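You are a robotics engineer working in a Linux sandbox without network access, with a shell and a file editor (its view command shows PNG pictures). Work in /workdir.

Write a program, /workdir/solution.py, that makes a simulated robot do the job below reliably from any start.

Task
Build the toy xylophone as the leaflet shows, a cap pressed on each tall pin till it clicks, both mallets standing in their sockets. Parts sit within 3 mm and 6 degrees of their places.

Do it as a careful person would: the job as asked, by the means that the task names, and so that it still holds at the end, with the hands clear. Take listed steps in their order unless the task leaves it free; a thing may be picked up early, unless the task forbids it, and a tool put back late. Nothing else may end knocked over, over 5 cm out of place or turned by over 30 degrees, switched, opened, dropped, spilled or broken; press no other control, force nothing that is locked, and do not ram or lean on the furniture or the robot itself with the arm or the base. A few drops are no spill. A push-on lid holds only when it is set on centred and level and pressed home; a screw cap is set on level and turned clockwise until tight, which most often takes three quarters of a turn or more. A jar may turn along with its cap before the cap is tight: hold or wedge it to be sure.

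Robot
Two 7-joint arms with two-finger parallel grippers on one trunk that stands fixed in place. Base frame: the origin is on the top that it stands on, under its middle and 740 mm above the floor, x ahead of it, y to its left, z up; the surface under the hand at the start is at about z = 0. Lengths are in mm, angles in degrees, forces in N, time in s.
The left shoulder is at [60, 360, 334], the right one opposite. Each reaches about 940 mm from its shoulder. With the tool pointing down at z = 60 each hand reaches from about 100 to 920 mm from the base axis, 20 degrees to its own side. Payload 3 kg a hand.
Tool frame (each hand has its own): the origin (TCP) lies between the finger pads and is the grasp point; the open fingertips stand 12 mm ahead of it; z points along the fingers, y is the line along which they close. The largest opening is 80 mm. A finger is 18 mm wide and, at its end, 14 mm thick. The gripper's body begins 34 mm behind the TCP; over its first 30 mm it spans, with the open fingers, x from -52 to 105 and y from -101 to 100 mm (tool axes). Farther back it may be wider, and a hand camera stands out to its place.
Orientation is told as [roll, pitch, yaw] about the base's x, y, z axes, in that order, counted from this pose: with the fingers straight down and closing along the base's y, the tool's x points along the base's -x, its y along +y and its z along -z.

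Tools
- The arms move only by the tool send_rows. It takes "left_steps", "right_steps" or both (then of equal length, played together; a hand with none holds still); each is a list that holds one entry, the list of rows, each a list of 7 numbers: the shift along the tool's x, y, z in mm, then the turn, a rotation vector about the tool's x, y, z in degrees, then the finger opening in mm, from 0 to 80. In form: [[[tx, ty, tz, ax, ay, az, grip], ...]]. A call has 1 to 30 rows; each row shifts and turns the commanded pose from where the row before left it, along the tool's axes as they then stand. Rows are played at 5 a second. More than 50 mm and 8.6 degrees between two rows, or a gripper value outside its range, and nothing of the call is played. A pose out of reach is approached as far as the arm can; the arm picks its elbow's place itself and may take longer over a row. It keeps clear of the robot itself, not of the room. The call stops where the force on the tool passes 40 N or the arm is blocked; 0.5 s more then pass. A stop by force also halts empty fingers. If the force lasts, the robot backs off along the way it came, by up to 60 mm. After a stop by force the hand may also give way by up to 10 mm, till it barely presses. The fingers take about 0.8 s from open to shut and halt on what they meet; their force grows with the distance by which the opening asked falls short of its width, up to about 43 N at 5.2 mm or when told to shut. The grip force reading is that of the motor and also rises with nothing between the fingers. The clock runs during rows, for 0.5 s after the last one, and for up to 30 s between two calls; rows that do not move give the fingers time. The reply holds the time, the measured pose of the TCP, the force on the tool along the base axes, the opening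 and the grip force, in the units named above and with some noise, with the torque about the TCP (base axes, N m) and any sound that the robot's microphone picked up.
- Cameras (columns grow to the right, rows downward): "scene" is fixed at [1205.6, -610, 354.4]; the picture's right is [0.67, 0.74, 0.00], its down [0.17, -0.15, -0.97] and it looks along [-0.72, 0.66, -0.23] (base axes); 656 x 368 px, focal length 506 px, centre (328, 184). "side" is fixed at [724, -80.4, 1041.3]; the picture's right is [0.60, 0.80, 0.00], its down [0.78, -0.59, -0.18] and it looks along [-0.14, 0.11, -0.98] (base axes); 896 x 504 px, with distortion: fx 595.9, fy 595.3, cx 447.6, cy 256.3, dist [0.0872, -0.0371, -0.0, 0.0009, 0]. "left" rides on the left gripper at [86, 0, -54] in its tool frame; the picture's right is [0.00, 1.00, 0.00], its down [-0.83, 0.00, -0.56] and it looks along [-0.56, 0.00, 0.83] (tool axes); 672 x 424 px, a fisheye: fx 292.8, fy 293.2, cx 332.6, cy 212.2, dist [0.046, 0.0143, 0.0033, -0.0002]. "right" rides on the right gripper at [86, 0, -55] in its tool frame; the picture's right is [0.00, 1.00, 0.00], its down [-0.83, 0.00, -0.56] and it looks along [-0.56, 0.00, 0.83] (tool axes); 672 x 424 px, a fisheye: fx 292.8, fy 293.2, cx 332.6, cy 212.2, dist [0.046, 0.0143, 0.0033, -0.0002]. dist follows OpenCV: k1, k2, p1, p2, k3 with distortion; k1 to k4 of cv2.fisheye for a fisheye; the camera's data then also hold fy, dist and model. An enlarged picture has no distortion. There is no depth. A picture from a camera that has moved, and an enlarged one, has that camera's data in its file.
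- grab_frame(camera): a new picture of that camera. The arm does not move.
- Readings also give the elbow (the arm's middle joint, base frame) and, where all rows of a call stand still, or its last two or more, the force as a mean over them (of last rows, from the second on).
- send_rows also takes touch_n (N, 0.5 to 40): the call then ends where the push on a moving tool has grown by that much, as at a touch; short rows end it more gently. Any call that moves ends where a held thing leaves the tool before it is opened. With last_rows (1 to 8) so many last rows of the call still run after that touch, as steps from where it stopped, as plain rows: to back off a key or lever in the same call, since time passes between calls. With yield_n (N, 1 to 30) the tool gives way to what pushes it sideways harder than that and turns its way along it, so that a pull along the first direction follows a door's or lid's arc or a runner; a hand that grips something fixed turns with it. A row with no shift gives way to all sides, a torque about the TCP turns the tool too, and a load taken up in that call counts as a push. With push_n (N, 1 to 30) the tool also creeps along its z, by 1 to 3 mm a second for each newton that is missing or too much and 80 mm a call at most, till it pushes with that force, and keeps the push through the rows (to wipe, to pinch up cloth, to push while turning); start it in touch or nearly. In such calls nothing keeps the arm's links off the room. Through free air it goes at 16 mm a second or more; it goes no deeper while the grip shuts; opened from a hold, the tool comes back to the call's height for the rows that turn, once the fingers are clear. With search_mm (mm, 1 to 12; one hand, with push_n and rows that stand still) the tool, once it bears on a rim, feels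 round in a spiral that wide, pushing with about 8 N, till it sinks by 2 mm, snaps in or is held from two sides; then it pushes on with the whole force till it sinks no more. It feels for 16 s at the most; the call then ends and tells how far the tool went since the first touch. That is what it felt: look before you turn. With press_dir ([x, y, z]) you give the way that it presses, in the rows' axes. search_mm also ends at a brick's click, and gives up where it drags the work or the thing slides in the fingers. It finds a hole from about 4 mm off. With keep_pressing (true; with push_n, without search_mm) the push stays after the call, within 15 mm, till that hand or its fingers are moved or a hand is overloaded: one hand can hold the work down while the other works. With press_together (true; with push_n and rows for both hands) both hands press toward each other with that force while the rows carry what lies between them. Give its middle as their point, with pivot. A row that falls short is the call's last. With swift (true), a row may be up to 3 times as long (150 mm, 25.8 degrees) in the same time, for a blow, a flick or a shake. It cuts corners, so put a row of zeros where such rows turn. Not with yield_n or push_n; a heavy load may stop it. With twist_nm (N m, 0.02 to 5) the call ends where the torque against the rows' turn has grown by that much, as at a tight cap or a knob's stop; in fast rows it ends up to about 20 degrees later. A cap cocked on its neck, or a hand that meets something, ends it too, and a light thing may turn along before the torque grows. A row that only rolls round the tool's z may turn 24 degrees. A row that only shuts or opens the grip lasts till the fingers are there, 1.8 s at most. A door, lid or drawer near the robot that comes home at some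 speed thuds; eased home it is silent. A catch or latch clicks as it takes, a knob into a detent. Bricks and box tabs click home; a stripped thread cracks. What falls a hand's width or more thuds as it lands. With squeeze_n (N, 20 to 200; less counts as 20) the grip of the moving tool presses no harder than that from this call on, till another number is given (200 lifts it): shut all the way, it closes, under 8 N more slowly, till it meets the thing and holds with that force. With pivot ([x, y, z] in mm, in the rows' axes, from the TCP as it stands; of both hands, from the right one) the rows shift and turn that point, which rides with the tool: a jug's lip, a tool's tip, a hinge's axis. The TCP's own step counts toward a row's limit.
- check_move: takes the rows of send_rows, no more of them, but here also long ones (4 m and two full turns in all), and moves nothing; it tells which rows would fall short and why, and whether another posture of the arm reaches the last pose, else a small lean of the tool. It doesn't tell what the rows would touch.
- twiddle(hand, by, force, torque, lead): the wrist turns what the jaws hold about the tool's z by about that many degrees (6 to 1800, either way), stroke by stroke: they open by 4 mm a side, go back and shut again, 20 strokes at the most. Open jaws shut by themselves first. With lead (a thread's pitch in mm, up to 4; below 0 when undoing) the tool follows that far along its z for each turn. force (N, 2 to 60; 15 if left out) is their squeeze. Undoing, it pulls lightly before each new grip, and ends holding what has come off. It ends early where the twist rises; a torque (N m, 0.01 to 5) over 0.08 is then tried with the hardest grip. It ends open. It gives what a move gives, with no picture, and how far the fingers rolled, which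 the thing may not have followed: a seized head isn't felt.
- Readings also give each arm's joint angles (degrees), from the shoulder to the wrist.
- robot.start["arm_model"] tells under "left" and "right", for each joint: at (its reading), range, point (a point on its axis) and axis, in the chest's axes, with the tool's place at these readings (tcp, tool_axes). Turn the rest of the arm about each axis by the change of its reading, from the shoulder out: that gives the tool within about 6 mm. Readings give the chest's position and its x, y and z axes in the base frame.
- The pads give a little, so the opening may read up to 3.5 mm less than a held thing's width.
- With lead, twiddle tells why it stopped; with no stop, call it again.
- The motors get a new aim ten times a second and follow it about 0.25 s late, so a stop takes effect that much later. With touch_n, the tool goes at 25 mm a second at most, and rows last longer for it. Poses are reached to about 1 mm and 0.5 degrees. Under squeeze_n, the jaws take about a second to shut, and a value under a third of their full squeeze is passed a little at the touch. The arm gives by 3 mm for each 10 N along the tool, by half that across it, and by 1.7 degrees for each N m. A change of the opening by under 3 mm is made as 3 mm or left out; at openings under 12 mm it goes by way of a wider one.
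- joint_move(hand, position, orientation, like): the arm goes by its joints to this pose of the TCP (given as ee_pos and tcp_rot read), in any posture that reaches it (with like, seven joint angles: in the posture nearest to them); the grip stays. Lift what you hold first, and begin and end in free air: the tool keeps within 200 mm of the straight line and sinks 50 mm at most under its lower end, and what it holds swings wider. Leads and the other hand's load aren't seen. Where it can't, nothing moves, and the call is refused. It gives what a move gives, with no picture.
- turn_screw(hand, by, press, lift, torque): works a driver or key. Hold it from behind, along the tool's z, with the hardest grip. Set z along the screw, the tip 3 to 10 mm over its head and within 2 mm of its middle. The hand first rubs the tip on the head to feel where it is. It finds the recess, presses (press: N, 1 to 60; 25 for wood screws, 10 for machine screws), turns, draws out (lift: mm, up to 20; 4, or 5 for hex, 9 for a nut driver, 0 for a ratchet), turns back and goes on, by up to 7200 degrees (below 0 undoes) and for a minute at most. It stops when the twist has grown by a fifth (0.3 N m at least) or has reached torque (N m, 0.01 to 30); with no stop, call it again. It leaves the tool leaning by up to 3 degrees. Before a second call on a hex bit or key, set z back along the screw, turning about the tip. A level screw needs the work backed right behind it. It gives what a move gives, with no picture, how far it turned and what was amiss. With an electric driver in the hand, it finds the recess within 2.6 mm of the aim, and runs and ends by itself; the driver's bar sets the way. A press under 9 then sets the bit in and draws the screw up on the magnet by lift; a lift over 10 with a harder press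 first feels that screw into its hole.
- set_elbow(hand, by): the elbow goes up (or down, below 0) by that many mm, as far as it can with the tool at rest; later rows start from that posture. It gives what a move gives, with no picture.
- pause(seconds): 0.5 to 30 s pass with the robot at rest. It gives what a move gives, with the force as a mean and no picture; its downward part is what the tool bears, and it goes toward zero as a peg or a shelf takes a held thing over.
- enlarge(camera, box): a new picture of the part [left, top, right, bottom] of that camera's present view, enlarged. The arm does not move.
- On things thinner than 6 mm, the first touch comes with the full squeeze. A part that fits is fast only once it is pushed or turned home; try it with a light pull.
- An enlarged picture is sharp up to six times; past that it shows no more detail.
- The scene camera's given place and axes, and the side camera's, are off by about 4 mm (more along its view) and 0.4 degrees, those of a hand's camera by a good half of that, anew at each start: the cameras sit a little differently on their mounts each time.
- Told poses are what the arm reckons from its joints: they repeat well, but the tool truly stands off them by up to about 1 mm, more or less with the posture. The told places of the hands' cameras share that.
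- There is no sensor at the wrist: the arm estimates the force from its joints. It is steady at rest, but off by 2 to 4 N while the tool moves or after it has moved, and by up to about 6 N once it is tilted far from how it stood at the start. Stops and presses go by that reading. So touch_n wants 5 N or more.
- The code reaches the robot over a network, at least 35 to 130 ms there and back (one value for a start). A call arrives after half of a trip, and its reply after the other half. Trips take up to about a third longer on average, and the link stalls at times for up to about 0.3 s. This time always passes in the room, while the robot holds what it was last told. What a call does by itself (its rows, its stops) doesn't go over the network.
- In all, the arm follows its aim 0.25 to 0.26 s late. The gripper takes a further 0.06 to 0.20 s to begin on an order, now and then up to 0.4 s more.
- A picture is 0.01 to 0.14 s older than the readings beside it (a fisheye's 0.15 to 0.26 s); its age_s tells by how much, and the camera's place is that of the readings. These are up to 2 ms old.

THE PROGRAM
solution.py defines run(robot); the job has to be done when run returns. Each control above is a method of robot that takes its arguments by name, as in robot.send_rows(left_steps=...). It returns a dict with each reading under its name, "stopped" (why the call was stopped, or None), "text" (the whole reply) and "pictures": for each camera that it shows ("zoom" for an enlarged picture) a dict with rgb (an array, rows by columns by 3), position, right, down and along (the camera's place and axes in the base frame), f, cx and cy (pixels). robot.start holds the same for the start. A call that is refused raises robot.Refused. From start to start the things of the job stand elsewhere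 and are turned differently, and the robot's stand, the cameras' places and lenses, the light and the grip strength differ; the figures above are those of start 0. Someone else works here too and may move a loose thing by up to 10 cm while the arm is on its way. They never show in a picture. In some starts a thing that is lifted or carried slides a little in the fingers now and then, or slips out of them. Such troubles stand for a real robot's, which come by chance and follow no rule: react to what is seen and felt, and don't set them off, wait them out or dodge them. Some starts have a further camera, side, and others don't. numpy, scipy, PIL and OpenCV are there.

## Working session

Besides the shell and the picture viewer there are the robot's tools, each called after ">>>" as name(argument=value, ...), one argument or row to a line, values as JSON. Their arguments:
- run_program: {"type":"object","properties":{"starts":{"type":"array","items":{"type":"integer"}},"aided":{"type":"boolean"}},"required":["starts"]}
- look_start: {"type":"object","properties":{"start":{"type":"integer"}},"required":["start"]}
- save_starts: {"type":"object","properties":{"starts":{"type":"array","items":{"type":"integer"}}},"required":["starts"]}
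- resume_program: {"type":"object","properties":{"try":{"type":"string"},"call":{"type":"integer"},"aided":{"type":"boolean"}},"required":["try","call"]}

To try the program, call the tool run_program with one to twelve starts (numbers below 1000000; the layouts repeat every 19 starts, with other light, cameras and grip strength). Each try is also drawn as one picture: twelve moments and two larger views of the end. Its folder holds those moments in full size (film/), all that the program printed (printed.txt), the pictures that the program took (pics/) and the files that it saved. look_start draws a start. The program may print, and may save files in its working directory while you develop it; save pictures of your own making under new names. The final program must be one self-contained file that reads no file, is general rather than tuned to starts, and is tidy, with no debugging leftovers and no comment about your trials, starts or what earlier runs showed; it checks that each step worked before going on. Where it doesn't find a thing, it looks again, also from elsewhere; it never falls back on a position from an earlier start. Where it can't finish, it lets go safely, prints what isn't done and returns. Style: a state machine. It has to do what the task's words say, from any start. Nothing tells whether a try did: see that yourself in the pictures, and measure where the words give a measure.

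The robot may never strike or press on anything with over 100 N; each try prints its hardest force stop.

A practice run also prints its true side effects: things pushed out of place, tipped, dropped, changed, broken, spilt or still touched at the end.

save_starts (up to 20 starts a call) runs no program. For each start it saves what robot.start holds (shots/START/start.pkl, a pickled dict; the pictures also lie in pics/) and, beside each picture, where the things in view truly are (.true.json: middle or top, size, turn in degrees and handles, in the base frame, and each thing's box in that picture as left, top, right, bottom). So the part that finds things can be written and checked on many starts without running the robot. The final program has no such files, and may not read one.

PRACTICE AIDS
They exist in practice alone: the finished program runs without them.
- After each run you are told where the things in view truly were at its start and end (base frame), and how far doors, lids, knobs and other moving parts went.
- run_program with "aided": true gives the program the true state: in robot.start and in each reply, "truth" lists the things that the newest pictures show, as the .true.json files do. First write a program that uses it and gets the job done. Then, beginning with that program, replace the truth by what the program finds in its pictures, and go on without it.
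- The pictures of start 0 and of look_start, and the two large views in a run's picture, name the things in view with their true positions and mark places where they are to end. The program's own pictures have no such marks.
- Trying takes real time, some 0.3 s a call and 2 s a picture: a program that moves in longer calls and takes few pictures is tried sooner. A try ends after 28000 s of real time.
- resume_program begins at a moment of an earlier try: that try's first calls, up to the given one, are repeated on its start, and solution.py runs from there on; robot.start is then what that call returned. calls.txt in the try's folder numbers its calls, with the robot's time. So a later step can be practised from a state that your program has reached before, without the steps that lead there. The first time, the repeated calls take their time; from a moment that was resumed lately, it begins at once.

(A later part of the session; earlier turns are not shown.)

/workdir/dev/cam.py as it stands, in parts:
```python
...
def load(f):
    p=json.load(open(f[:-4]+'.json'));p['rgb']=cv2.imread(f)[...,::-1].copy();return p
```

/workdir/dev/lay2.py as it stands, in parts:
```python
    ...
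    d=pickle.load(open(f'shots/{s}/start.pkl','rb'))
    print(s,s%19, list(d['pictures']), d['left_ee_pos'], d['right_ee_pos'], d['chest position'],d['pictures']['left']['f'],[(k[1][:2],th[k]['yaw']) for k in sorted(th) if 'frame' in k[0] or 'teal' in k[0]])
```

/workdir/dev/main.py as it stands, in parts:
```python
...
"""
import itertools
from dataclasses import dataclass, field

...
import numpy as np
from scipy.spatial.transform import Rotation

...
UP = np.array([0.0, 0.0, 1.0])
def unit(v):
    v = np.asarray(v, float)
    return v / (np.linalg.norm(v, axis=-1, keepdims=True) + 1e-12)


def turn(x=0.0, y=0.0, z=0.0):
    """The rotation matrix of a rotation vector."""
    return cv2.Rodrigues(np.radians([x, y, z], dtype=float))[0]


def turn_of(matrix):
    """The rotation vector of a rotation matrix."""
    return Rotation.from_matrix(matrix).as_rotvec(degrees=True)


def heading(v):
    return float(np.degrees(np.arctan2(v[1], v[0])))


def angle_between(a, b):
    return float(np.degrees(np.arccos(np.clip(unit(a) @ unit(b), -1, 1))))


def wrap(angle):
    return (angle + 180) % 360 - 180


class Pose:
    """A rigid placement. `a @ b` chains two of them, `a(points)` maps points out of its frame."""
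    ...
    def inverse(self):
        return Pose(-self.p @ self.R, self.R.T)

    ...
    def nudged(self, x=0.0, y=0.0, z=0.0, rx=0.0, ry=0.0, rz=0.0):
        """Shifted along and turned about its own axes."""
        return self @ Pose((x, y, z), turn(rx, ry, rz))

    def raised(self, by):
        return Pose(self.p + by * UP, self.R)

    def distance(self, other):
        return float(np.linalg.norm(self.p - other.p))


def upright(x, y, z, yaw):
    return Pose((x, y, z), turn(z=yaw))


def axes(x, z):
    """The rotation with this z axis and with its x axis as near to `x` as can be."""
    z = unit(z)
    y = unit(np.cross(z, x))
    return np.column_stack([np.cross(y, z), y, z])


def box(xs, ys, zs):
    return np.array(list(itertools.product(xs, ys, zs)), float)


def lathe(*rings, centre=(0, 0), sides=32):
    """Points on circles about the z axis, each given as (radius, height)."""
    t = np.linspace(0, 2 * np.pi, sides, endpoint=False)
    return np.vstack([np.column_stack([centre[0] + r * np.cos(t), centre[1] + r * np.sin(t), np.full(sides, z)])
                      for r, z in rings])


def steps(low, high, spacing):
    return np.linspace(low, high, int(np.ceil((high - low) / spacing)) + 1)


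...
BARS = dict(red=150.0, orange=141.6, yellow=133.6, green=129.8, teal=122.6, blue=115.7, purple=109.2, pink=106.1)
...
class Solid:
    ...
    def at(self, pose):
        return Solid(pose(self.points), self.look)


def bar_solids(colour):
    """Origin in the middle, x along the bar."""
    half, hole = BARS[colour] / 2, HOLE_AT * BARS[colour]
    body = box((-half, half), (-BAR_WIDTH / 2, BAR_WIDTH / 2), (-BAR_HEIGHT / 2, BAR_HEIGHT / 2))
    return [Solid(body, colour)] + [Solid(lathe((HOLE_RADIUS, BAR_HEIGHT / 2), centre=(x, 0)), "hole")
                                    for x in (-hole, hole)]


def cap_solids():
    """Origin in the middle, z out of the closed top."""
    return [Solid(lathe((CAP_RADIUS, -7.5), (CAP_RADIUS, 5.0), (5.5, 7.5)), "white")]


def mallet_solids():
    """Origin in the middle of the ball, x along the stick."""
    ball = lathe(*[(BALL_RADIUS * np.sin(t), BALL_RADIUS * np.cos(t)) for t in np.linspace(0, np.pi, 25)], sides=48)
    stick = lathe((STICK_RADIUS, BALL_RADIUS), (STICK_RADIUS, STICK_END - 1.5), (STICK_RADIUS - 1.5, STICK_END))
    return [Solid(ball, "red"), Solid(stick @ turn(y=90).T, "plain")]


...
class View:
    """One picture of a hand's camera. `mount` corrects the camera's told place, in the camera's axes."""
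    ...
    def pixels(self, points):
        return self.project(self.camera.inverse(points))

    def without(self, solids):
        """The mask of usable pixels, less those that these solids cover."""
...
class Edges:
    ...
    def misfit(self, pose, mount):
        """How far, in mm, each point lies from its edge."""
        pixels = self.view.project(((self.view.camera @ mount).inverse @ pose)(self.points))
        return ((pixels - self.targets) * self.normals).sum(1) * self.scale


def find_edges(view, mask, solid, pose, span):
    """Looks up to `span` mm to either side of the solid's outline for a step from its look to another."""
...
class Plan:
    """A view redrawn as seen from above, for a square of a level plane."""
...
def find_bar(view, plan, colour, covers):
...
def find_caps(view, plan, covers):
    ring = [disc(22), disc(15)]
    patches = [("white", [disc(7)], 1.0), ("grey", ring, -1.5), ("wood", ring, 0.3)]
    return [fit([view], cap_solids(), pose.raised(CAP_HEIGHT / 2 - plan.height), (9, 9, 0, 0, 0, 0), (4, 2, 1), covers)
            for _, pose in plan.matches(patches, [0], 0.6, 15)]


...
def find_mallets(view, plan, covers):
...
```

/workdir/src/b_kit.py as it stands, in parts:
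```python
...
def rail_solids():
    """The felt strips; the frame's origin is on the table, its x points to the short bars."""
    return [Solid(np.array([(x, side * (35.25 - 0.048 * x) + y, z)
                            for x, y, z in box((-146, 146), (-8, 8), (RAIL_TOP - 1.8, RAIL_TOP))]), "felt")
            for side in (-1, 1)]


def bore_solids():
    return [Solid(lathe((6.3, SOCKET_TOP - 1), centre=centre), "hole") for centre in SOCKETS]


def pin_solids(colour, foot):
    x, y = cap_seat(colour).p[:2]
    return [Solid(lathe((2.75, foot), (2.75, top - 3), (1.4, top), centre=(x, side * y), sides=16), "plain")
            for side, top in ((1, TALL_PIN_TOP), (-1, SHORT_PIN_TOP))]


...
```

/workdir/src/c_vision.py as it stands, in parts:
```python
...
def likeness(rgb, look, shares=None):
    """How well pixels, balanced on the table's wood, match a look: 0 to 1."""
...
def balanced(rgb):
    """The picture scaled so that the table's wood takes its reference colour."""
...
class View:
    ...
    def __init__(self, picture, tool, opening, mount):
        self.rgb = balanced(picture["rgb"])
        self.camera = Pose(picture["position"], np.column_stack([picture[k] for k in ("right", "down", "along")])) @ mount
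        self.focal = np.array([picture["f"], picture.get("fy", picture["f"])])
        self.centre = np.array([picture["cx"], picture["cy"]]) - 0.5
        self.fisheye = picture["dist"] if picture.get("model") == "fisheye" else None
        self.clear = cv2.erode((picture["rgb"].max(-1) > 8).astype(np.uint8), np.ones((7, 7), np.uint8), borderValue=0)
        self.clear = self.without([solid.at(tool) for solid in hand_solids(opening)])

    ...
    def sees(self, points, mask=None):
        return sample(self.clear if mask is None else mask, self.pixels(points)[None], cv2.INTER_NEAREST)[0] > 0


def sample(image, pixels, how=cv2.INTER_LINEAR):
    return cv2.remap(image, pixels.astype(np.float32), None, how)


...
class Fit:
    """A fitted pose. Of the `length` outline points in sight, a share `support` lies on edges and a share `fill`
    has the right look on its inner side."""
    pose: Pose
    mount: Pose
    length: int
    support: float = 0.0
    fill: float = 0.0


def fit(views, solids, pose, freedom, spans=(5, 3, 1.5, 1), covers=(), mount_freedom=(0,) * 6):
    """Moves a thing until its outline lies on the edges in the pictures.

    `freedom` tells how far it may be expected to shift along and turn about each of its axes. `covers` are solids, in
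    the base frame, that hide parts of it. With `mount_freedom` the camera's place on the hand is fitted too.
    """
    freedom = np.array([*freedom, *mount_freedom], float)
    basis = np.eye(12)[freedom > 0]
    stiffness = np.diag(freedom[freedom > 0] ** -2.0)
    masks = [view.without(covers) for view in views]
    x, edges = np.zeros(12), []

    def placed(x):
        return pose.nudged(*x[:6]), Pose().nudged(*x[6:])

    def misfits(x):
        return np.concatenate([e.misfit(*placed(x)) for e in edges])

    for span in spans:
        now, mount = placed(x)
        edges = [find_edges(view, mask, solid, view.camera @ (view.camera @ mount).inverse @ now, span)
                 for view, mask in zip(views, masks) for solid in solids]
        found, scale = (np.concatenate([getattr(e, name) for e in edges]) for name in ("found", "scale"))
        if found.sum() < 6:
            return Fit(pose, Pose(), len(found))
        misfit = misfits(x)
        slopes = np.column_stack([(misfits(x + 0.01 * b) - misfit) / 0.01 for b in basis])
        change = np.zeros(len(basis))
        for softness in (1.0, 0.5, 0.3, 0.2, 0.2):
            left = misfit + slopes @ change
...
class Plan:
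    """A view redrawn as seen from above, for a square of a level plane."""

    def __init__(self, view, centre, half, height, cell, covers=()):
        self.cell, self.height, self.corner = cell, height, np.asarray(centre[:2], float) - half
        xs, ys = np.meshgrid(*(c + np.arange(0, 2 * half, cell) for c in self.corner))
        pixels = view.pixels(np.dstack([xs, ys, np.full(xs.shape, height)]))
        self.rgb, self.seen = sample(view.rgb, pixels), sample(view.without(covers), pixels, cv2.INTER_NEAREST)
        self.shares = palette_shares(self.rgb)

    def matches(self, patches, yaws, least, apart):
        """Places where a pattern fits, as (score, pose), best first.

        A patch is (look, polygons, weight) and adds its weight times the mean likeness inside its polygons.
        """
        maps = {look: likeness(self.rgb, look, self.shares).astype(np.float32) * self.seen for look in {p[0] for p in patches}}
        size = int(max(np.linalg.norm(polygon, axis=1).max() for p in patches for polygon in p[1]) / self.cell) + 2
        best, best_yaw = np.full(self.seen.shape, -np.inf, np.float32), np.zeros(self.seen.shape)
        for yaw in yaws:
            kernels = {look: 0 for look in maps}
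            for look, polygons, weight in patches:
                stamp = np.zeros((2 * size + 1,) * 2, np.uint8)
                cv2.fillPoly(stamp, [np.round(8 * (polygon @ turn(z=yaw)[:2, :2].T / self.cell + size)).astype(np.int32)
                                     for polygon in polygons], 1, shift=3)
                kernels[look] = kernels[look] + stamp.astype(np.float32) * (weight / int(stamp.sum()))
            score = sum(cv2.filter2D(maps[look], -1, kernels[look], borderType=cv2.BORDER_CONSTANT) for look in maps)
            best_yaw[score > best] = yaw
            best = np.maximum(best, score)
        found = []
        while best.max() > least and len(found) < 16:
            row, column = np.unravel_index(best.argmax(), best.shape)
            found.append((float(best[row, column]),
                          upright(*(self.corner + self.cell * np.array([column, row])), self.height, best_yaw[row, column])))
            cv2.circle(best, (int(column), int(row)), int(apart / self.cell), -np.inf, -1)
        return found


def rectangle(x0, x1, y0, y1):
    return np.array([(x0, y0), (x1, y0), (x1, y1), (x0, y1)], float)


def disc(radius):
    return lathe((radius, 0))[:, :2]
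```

```bash
cd /workdir; cat > dev/dbg.py <<'E'
import sys,json,glob,time;sys.path.insert(0,'/workdir/dev')
from main import *
NOM=Pose((86,0,-54),np.column_stack([(0,1,0),unit((-.83,0,-.56)),unit((-.56,0,.83))]))
def loadview(f,opening=26,mount=Pose()):
    p=json.load(open(f[:-4]+'.json'));p['rgb']=cv2.imread(f)[...,::-1].copy()
    cam=Pose(p['position'],np.column_stack([p[k] for k in("right","down","along")]))
    v=View(p,cam@NOM.inverse,opening,mount);v.tool=cam@NOM.inverse;return v
def canvas(v,z=2): return cv2.resize(np.clip(v.rgb,0,255).astype(np.uint8),None,fx=z,fy=z,interpolation=cv2.INTER_CUBIC)
def draw(im,v,solids,pose,covers=(),z=2,span=1):
    m=v.without(covers)
    for s in solids:
        e=find_edges(v,m,s,pose,span)
        if not len(e.points): continue
        ok=e.found&(abs(e.misfit(pose,Pose()))<.3+.7*e.scale)
        for u,o in zip(v.pixels(pose(e.points)),ok):
            cv2.circle(im,tuple(np.round(((u+.5)*z-.5)*4).astype(int).tolist()),4,(0,255,0) if o else (255,0,255),-1,cv2.LINE_AA,2)
def save(ims,cols,out='/workdir/v/a.png',scale=1):
    h=max(i.shape[0] for i in ims);w=max(i.shape[1] for i in ims);M=np.zeros((-(-len(ims)//cols)*h,cols*w,3),np.uint8)
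    for k,i in enumerate(ims): M[k//cols*h:k//cols*h+i.shape[0],k%cols*w:k%cols*w+i.shape[1]]=i
    cv2.imwrite(out,cv2.resize(M[...,::-1],None,fx=scale,fy=scale,interpolation=cv2.INTER_AREA))
E
cat > dev/t4.py <<'E'
from dbg import *
ims=[]
for s,k in ((20,1),(23,13),(24,50),(25,72)):
    fs=sorted(glob.glob(f'runs/013_start{s}/pics/*left.png'))[1:]
    v=loadview(fs[k]);print(fs[k],v.tool.p.round());t=time.time()
    plan=Plan(v,v.tool.p,150,10,2.0);im=canvas(v);cov=[]
    for c in BARS:
        f=find_bar(v,plan,c,[])
        if f: draw(im,v,bar_solids(c),f.pose);print(c,f.pose.p.round(1),round(f.pose.yaw,1),f.length,round(f.support,2),round(f.fill,2))
        if f and c=='red':cov=[bar_solids(c)[0].at(f.pose)]
    for f in find_caps(v,plan,[]): draw(im,v,cap_solids(),f.pose);print('cap',f.pose.p.round(1),f.length,round(f.support,2),round(f.fill,2))
    for f in find_mallets(v,Plan(v,v.tool.p,150,10,2.0,cov),cov): draw(im,v,mallet_solids(),f.pose);print('mallet',f.pose.p.round(1),round(f.pose.yaw,1),f.length,round(f.support,2),round(f.fill,2))
    ims.append(im[:760,200:1150]);print(round(time.time()-t,1))
save(ims,2)
E
python3 dev/t4.py
```

```text
runs/013_start20/pics/006_left.png [450. 140. 110.]
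red [449.6 140.1   5. ] -0.2 215 0.97 1.0
orange [449.6  99.5   5. ] -0.4 207 0.85 1.0
yellow [460.3  59.1   5. ] -0.4 199 0.89 0.65
green [460.2  18.9   5. ] -0.5 179 0.93 1.0
purple [607.8 139.5   5. ] -0.2 175 1.0 0.97
cap [589.   24.6   7.5] 34 1.0 0.68
cap [326.9  -5.8   7.5] 21 0.38 1.0
mallet [390.2 180.3  14. ] -0.3 190 0.64 1.0
mallet [386.3 244.5  14. ] 0.6 195 0.93 1.0
0.9
runs/013_start23/pics/052_left.png [ 430. -129.   91.]
green [ 451.5 -144.7    5. ] -179.4 184 0.37 0.97
cap [376.3 -23.4   7.5] 38 0.76 1.0
cap [553.5 -20.5   7.5] 26 0.92 0.81
cap [545.5  20.8   7.5] 39 0.59 0.56
cap [ 327.2 -270.3    7.5] 40 0.28 1.0
cap [ 327.2 -215.9    7.5] 25 0.48 1.0
cap [328.  -52.4   7.5] 24 0.5 1.0
cap [328.1 -41.8   7.5] 28 0.43 1.0
cap [ 327.2 -229.6    7.5] 34 0.32 1.0
0.6
runs/013_start24/pics/180_left.png [618.  71. 114.]
orange [749.1 -62.7   5. ] 108.5 174 0.32 0.79
pink [585.  200.4   5. ] 0.1 172 0.99 1.0
cap [622.3 156.5   7.5] 38 0.79 1.0
cap [662.9  54.8   7.5] 38 0.84 0.92
cap [675.4 103.9   7.5] 41 0.88 0.88
cap [663.1 166.8   7.5] 40 0.8 1.0
cap [571.3 118.    7.5] 38 0.87 0.74
cap [669.6 203.2   7.5] 40 0.93 0.65
cap [708.5  65.2   7.5] 40 0.17 0.68
0.6Traceback (most recent call last):
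  File "/workdir/dev/t4.py", line 5, in <module>
    v=loadview(fs[k]);print(fs[k],v.tool.p.round());t=time.time()
               ~~^^^
IndexError: list index out of range
```

View /workdir/v/a.png

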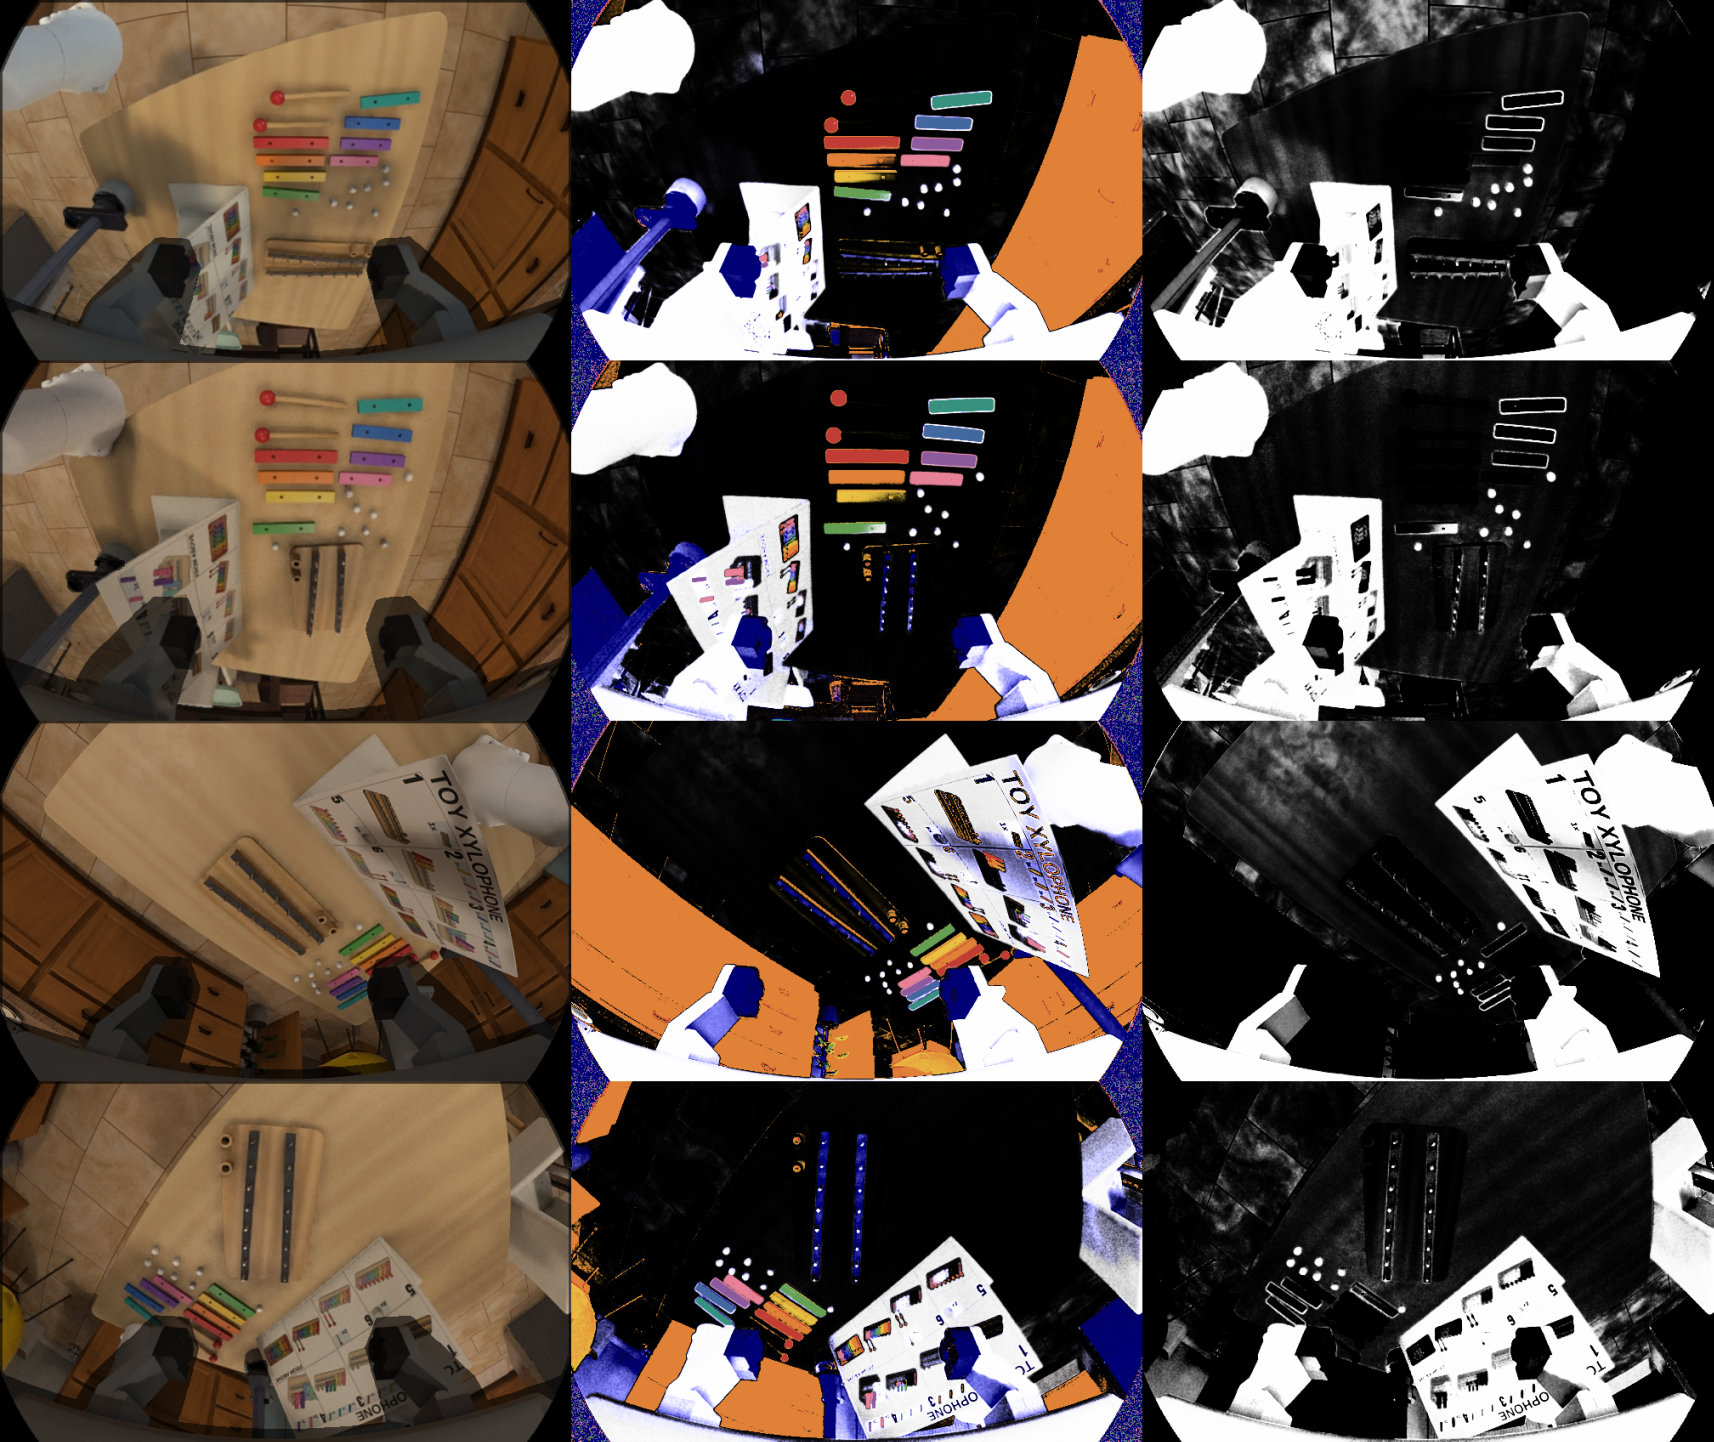

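```bash
cd /workdir; sed -i 's/((20,1),(23,13),(24,50),(25,72))/((20,1),(23,12),(24,50),(25,-6))/; s/;print(c,f.pose.p.round(1).*$//; s/;print(.cap.*$//; s/;print(.mallet.*$//' dev/t4.py; python3 dev/t4.py
```

```text
runs/013_start20/pics/006_left.png [450. 140. 110.]
0.9
runs/013_start23/pics/049_left.png [460.  21.  90.]
0.7
runs/013_start24/pics/180_left.png [618.  71. 114.]
0.7
runs/013_start25/pics/223_left.png [436. 342. 112.]
0.9
```

View /workdir/v/a.png

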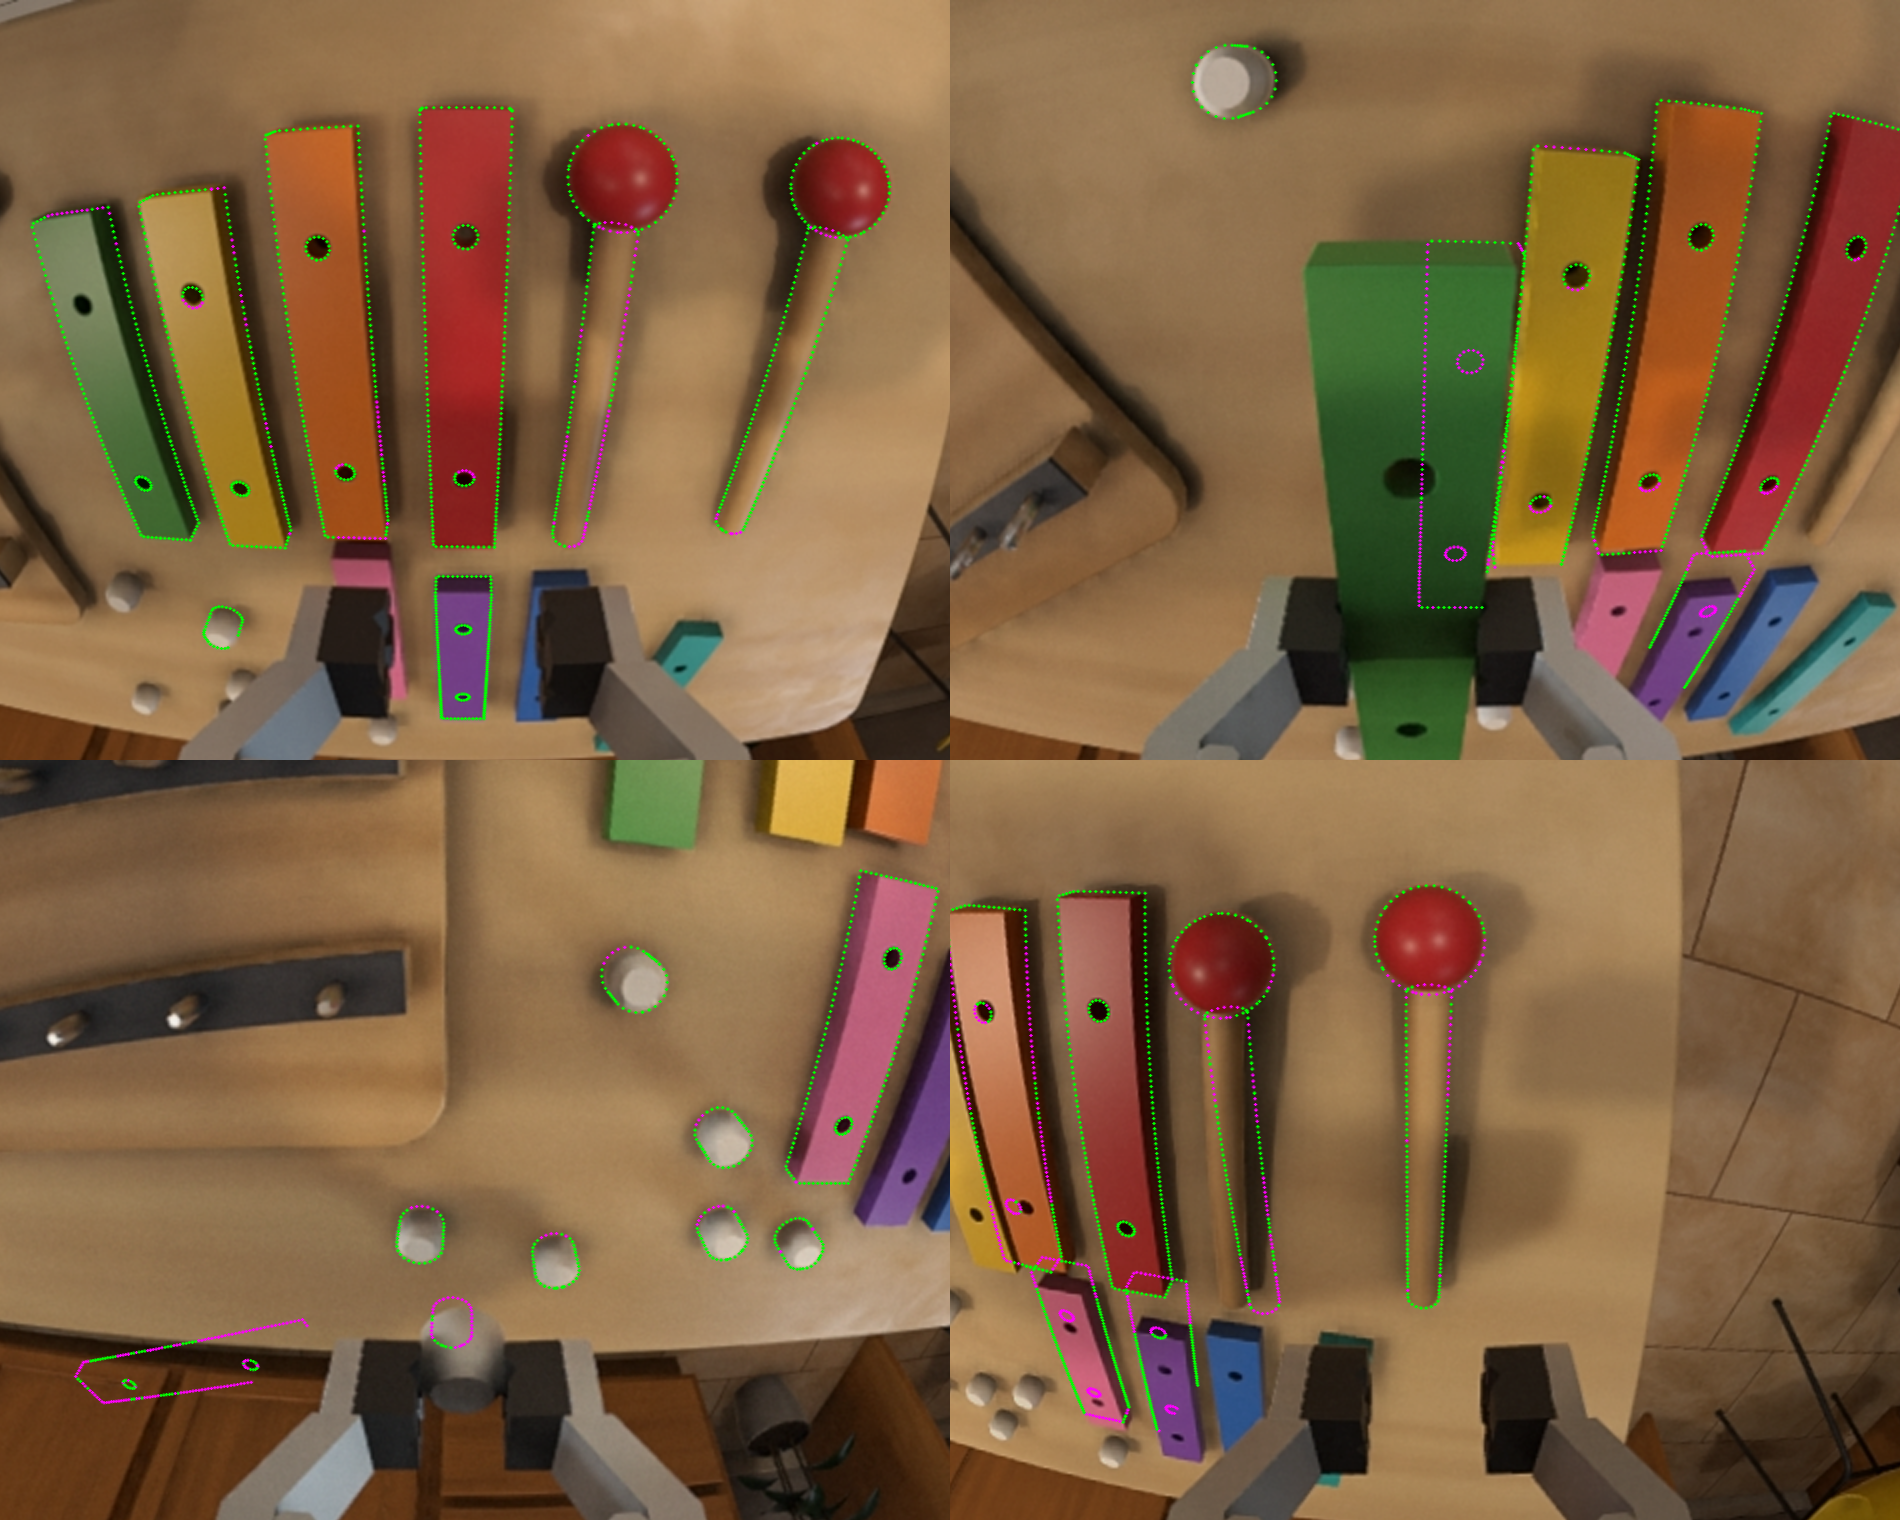

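```bash
cd /workdir; cat > dev/t5.py <<'E'
from dbg import *
files=[f for f in sorted(glob.glob('runs/004_start0/pics/*.png')) if 0<int(f.split('/')[-1][:3])<=80 and 'left' not in f]
V=[(f,loadview(f,80)) for f in files]
for f,v in V[:40]:
    if 'zoom' not in f: print(f[-13:],v.tool.p.round(),round(wrap(v.tool.yaw-180)),end='; ')
print()
pins=[s for c in BARS for s in pin_solids(c,RAIL_TOP)]
for mode in('zoom','right'):
  for name,sol in(('rails',rail_solids()+bore_solids()),('all',rail_solids()+bore_solids()+pins)):
    vs=[v for f,v in V if mode in f];t=time.time()
    r=fit(vs,rail_solids()+bore_solids(),upright(539,-184,0,-153),ON_TABLE,(6,3,2),mount_freedom=(5,5,5,.5,.5,.5))
    import copy
    vs2=[copy.copy(v) for v in vs]
    for v in vs2: v.camera=v.camera@r.mount
    r2=fit(vs2,sol,r.pose,ON_TABLE,(1.2,.8,.6),mount_freedom=(5,5,5,.5,.5,.5));m=r.mount@r2.mount
    print(mode,name,len(vs),r2.pose.p.round(2),round(r2.pose.yaw,2),m.p.round(2),turn_of(m.R).round(3),r2.length,round(r2.support,2),round(time.time()-t,1))
    one=[]
    for v in vs2:
        v.camera=v.camera@r2.mount
        q=fit([v],sol,r2.pose,(5,5,0,0,0,2),(1.2,.8));one.append([*r2.pose.inverse(q.pose.p)[:2],q.pose.yaw-r2.pose.yaw,q.support])
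    one=np.array(one);print('   per view sd',one.std(0).round(2),'max',abs(one).max(0).round(2),'min support',one[:,3].min().round(2))
E
python3 dev/t5.py; python3 -c "
import pickle
for m in ('raw','zoom'): print({k:round(float(v),2) for k,v in pickle.load(open(f'/workdir/dev/fit_{m}.pkl','rb')).items()})"
```

```text
023_right.png [ 449. -252.  111.] -63; 028_right.png [ 539. -185.  202.] -63; 052_right.png [ 431. -217.  112.] 117; 057_right.png [ 539. -184.  202.] 117; 061_right.png [ 570. -184.  202.] 27; 066_right.png [ 570. -184.  202.] 27; 070_right.png [ 570. -183.  202.] 27; 075_right.png [ 570. -184.  202.] -30; 
zoom rails 33 [ 538.8  -183.96    0.  ] -152.87 [-0.22  0.36 -2.25] [ 0.004 -0.013  0.082] 9310 0.89 2.9
   per view sd [0.29 0.16 0.07 0.1 ] max [0.72 0.51 0.17 1.  ] min support 0.63
zoom all 33 [ 539.02 -183.88    0.  ] -152.85 [-0.01  0.35 -1.83] [ 0.016 -0.029  0.029] 15061 0.86 4.3
   per view sd [0.17 0.13 0.07 0.08] max [0.33 0.33 0.21 0.94] min support 0.67
right rails 9 [ 538.61 -183.7     0.  ] -152.78 [-0.24  0.27 -2.32] [-0.029  0.09   0.053] 5380 0.91 0.5
   per view sd [0.36 0.07 0.04 0.04] max [0.69 0.13 0.06 0.98] min support 0.86
right all 9 [ 538.88 -183.64    0.  ] -152.78 [ 0.05  0.37 -1.92] [-0.001  0.039  0.024] 8694 0.89 1.0
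   per view sd [0.18 0.07 0.04 0.02] max [0.29 0.19 0.08 0.93] min support 0.86
{'fx': 538.98, 'fy': -183.72, 'yaw': -152.83, 'z0': 29.78, 'tx': -0.13, 'ty': 0.37, 'tz': -2.14, 'rx': 0.01, 'ry': -0.02, 'rz': 0.04, 'hl': 146.18, 'y1': 35.31, 's1': -0.05, 'y2': -35.31, 's2': 0.05, 'hw': 7.95, 'felt': 1.43, 'sx1': 85.31, 'sx2': 130.47, 'sy': 72.49, 'sz': 36.34, 'sr': 6.37, 'bias': -0.2, 'dcx': -1.04, 'dcy': -0.56}
{'fx': 538.95, 'fy': -183.89, 'yaw': -152.88, 'z0': 30.22, 'tx': -0.14, 'ty': 0.56, 'tz': -1.78, 'rx': 0.02, 'ry': 0.03, 'rz': 0.08, 'hl': 145.91, 'y1': 35.23, 's1': -0.05, 'y2': -35.23, 's2': 0.05, 'hw': 7.89, 'felt': 1.71, 'sx1': 84.89, 'sx2': 129.97, 'sy': 72.16, 'sz': 35.94, 'sr': 6.33, 'bias': -0.29, 'dcx': -0.53, 'dcy': -0.24}
```

```bash
cd /workdir; python3 - <<'E'
s=open('src/c_vision.py').read()
s=s.replace('''def fit(views, solids, pose, freedom, spans=(5, 3, 1.5, 1), covers=(), mount_freedom=(0,) * 6):
    """Moves a thing until its outline lies on the edges in the pictures.

    `freedom` tells how far it may be expected to shift along and turn about each of its axes. `covers` are solids, in
    the base frame, that hide parts of it. With `mount_freedom` the camera's place on the hand is fitted too.
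    """''','''def fit(views, solids, pose, freedom, spans, covers=(), mount_freedom=(0,) * 6):
    """Moves a thing until its outline lies on the edges in the pictures, looking less far in each of `spans`.

    `freedom` tells how far it may be expected to shift along and turn about each of its axes. `covers` are other
    solids, in the base frame, that hide parts of it. With `mount_freedom` the camera's place is fitted too.
    """''')
s=s.replace('''    masks = [view.without(covers) for view in views]
''','''    upper = [solid.at(pose) for solid in solids if solid.look in BARS] if any(s.beneath for s in solids) else []
    masks = [{False: view.without(covers), True: view.without([*covers, *upper]) if upper else None} for view in views]
''')
s=s.replace('''        edges = [find_edges(view, mask, solid, view.camera @ (view.camera @ mount).inverse @ now, span)
                 for view, mask in zip(views, masks) for solid in solids]''','''        edges = [find_edges(view, mask[solid.beneath and bool(upper)], solid,
                            view.camera @ (view.camera @ mount).inverse @ now, span)
                 for view, mask in zip(views, masks) for solid in solids]''')
s=s.replace('''    support: float = 0.0
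    fill: float = 0.0
''','''    support: float = 0.0
    fill: float = 0.0

    @property
    def quality(self):
        return self.support * min(1.0, self.fill + 0.3)
''')
s=s.replace('''        self.rgb = balanced(picture["rgb"])
''','''        self.rgb, self.tool = balanced(picture["rgb"]), tool
''')
s=s.replace('''    """A view redrawn as seen from above, for a square of a level plane."""

    def __init__(self, view, centre, half, height, cell, covers=()):
        self.cell, self.height, self.corner = cell, height, np.asarray(centre[:2], float) - half
        xs, ys = np.meshgrid(*(c + np.arange(0, 2 * half, cell) for c in self.corner))
''','''    """A view redrawn as seen from above, for a square of a level plane and a rim around it."""

    def __init__(self, view, centre, half, rim, height, cell, covers=()):
        self.cell, self.height, self.corner = cell, height, np.asarray(centre[:2], float) - half - rim
        xs, ys = np.meshgrid(*(c + np.arange(0, 2 * (half + rim), cell) for c in self.corner))
        self.inside = np.maximum(abs(xs - centre[0]), abs(ys - centre[1])) <= half
''')
s=s.replace('''            found.append((float(best[row, column]),
                          upright(*(self.corner + self.cell * np.array([column, row])), self.height, best_yaw[row, column])))
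''','''            if self.inside[row, column]:
                place = self.corner + self.cell * np.array([column, row])
                found.append(upright(*place, self.height, best_yaw[row, column]))
''')
s=s.replace('"""Places where a pattern fits, as (score, pose), best first.','"""Poses in the square at which a pattern fits, best first.')
s=s.replace('''def rectangle(x0''','''def best_fit(fits):
    return max(fits, key=lambda f: f.quality * np.sqrt(f.length), default=None)


def rectangle(x0''')
open('src/c_vision.py','w').write(s)
E
cat > src/b_kit.py <<'E'
# ---------------------------------------------------------------- the shapes of the kit

BARS = dict(red=150.0, orange=141.6, yellow=133.6, green=129.8, teal=122.6, blue=115.7, purple=109.2, pink=106.1)
BAR_WIDTH, BAR_HEIGHT, HOLE_RADIUS, HOLE_AT = 23.0, 10.0, 3.35, 0.276
CAP_RADIUS, CAP_HEIGHT, CAP_SEAT = 8.0, 15.0, 49.0
BALL_RADIUS, STICK_RADIUS, STICK_END, MALLET_SLOPE = 14.0, 6.0, 134.0, 3.4
PLATE_TOP, RAIL_TOP, TALL_PIN_TOP, SHORT_PIN_TOP, SLOT_PITCH = 12.0, 30.0, 51.0, 45.0, 37.0
SOCKETS, SOCKET_TOP = ((85.0, 72.2), (130.0, 72.2)), 37.0
LEAFLET_WIDTH, LEAFLET_HEIGHT, LEAFLET_SET_BACK = 426.0, 268.0, 143.0


@dataclass
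class Solid:
    """A convex piece of a thing and how it stands out in a picture; `beneath` if seated bars hide it."""
    points: np.ndarray
    look: str
    beneath: bool = False

    def at(self, pose):
        return Solid(pose(self.points), self.look, self.beneath)


def pin_place(colour):
    """Where a bar's tall pin stands in the frame's axes; its short pin stands at minus that y."""
    return (list(BARS).index(colour) - 3.5) * SLOT_PITCH, HOLE_AT * BARS[colour]


def rail_solids():
    """The felt strips. The frame's origin is on the table; its x points to the short bars, its y to the sockets."""
    return [Solid(np.array([(x, side * (35.25 - 0.048 * x) + y, z)
                            for x, y, z in box((-146, 146), (-8, 8), (RAIL_TOP - 1.8, RAIL_TOP))]), "felt", True)
            for side in (-1, 1)]


def bore_solid(number):
    return Solid(lathe((6.3, SOCKET_TOP - 1), centre=SOCKETS[number]), "hole", True)


def pin_solids(colour, through_bar):
    """The tall and the short pin of a bar."""
    (x, y), foot = pin_place(colour), RAIL_TOP + BAR_HEIGHT * through_bar
    return [Solid(lathe((2.75, foot), (2.75, top - 3), (1.4, top), centre=(x, side * y), sides=16), "plain", not through_bar)
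            for side, top in ((1, TALL_PIN_TOP), (-1, SHORT_PIN_TOP))]


def frame_cloud():
    """Points on the upper side of the bare frame."""
    plate = [(x, y, PLATE_TOP) for x in steps(-155, 155, 8) for y in steps(-85, 85, 12)]
    rails = [(x, side * (35.25 - 0.048 * x) + y, RAIL_TOP) for x in steps(-148, 148, 6) for y in (-8, 8) for side in (-1, 1)]
    pins = [pin.points[::4] for colour in BARS for pin in pin_solids(colour, False)]
    return np.vstack([plate, rails, *pins, *(lathe((10.5, SOCKET_TOP), centre=c, sides=12) for c in SOCKETS)])


def leaflet_cloud(spacing):
    """Origin in the middle of the lower edge, x towards the reader."""
    return np.array([(-LEAFLET_SET_BACK * z / LEAFLET_HEIGHT, y, z) for z in steps(0, LEAFLET_HEIGHT, spacing)
                     for y in steps(-LEAFLET_WIDTH / 2, LEAFLET_WIDTH / 2, spacing)])


def leaflet_solid():
    return Solid(leaflet_cloud(1000), "grey")


# ---------------------------------------------------------------- the shape of the hand

DOWN = turn(y=180)
FINGER_TIP, FINGER_HALF_WIDTH, FINGER_THICKNESS = 12.0, 9.0, 14.2
HAND_BOXES = [((-21, 21), (-100, 100), (-48, -35)), ((-32, 32), (-103, 103), (-110, -46)),
              ((-52, -30), (-19, 19), (-72, -34)), ((30, 110), (-22, 22), (-90, -47))]


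def pointing_down(x, y, z, yaw):
    return Pose((x, y, z), turn(z=yaw) @ DOWN)


def finger_boxes(opening):
    """The fingers as (x, y, z) ranges in the tool's axes, the two tips first."""
    return [((-half, half), sorted((side * opening / 2, side * (opening / 2 + thickness))), zs)
            for half, thickness, zs in ((FINGER_HALF_WIDTH, FINGER_THICKNESS, (0, FINGER_TIP)), (10, 17, (-8, 0)), (11, 27, (-36, -8)))
            for side in (-1, 1)]


def hand_solids(opening):
    """What the hand hides in a picture, in the tool's axes."""
    finger = np.vstack([box((-10, 10), (0, 15), (12.5, -6)), box((-12, 12), (2, 29), (-22, -40))]) + (0, opening / 2, 0)
    body = np.vstack([box(*ranges) for ranges in HAND_BOXES[:2]])
    return [Solid(points, "plain") for points in (finger, finger * (1, -1, 1), body)]


def fingertip_height(tool):
    return float(tool(box((-FINGER_HALF_WIDTH, FINGER_HALF_WIDTH), (0,), (FINGER_TIP,)))[:, 2].min())


def tool_over(x, tips, yaw, pitch):
    """A tool pose in a part's axes that has its lowest fingertip corner at the height `tips`."""
    tool = pointing_down(x, 0, 0, yaw).nudged(ry=pitch)
    return tool.raised(tips - fingertip_height(tool))


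E
cat > src/d_parts.py <<'E'
# ---------------------------------------------------------------- the parts

ON_TABLE = (20, 20, 0, 0, 0, 20)
ON_RAILS = RAIL_TOP + BAR_HEIGHT / 2


class Part:
    """A loose or seated part. A grip is the pose of the tool in the part's axes.

    Each kind tells its `solids` as pictures show them, a `cloud` of points to keep clear of, its `grips` with what
    speaks against each, the poses in which it can be set down on the table, and how to find it in a picture.
    """

    def __init__(self, pose=None):
        self.pose = pose

    def covers(self):
        return [solid.at(self.pose) for solid in self.solids if solid.look != "hole"]

    def like(self, other):
        return self.name == other.name


class Bar(Part):
    """Origin in the middle, x along the bar."""
    width, in_hand = BAR_WIDTH, (8, 0.5, 2, 0.5, 8, 0.5)

    def __init__(self, colour, pose=None):
        super().__init__(pose)
        self.colour, self.name, self.half = colour, f"{colour} bar", BARS[colour] / 2
        self.holes = np.array([(side * HOLE_AT * BARS[colour], 0, BAR_HEIGHT / 2) for side in (-1, 1)])
        ys, zs = (-BAR_WIDTH / 2, BAR_WIDTH / 2), (-BAR_HEIGHT / 2, BAR_HEIGHT / 2)
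        self.solids = [Solid(box((-self.half, self.half), ys, zs), colour),
                       *(Solid(lathe((HOLE_RADIUS, 0)) + hole, "hole") for hole in self.holes)]
        self.cloud = np.vstack([box(steps(-self.half, self.half, 5), (*ys, 0), zs[1:]),
                                box(steps(-self.half, self.half, 10), ys, zs[:1])])
        self.marks = box(np.linspace(-0.9, 0.9, 6) * self.half, (0,), zs[1:])

    def grips(self):
        alongs = (0, -12, 12, -25, 25, 12 - self.half, self.half - 12)
        return [(tool_over(along, BAR_HEIGHT / 2 - depth - abs(pitch) / 15, yaw, pitch),
                 (along / 18) ** 2 + (pitch / 7) ** 2 + 1.5 * (7 - depth))
                for along in alongs for pitch in (0, -10, 10, -20, 20) for depth in (7, 4.5) for yaw in (0, 180)]

    def lying(self, x, y, yaw):
        return upright(x, y, BAR_HEIGHT / 2, yaw)

    def find(self, view, plan, covers):
        beside = [rectangle(-self.half, self.half, y - 3, y + 3) for y in (-24, 24)]
        ends = [rectangle(x - 4, x + 4, -10, 10) for x in (-self.half - 10, self.half + 10)]
        patches = [(self.colour, [rectangle(-self.half, self.half, -10, 10)], 1.0),
                   (self.colour, beside, -0.6), (self.colour, ends, -0.3)]
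        best = best_fit(fit([view], self.solids, self.lying(*pose.p[:2], pose.yaw), ON_TABLE, (8, 5, 3, 2, 1), covers)
                        for pose in plan.matches(patches, range(0, 180, 5), 0.3, 40)[:2])
        return [Bar(self.colour, best.pose)] if best and best.quality > 0.55 and best.length > 120 else []


class Cap(Part):
    """Origin in the middle, z out of the closed top."""
    name, width, in_hand = "cap", 2 * CAP_RADIUS, (3, 0.3, 0.3, 0, 0.7, 0)
    solids = [Solid(lathe((7.0, -7.5), (CAP_RADIUS, -6.5), (CAP_RADIUS, 5.0), (5.5, 7.5)), "white")]
    cloud = lathe((CAP_RADIUS, -6.5), (CAP_RADIUS, 6.0), (3.0, 7.5), sides=12)
    marks = lathe((3.0, 5.0), sides=4)

    def grips(self):
        return [(tool_over(0, tips - CAP_HEIGHT / 2, yaw, pitch), (pitch / 5) ** 2 + (tips - 3.5))
                for pitch in (0, -15, 15) for tips in (3.5, 7) for yaw in range(0, 360, 15)]

    def lying(self, x, y, yaw):
        return upright(x, y, CAP_HEIGHT / 2, yaw)

    def find(self, view, plan, covers):
        ring = [disc(22), disc(15)]
        patches = [("white", [disc(7)], 1.0), ("grey", ring, -1.5), ("wood", ring, 0.3)]
        fits = [fit([view], self.solids, self.lying(*pose.p[:2], 0), (9, 9, 0, 0, 0, 0), (4, 2, 1), covers)
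                for pose in plan.matches(patches, [0], 0.55, 15)]
        return [Cap(f.pose) for f in fits if f.quality > 0.55 and f.length > 25]


class Mallet(Part):
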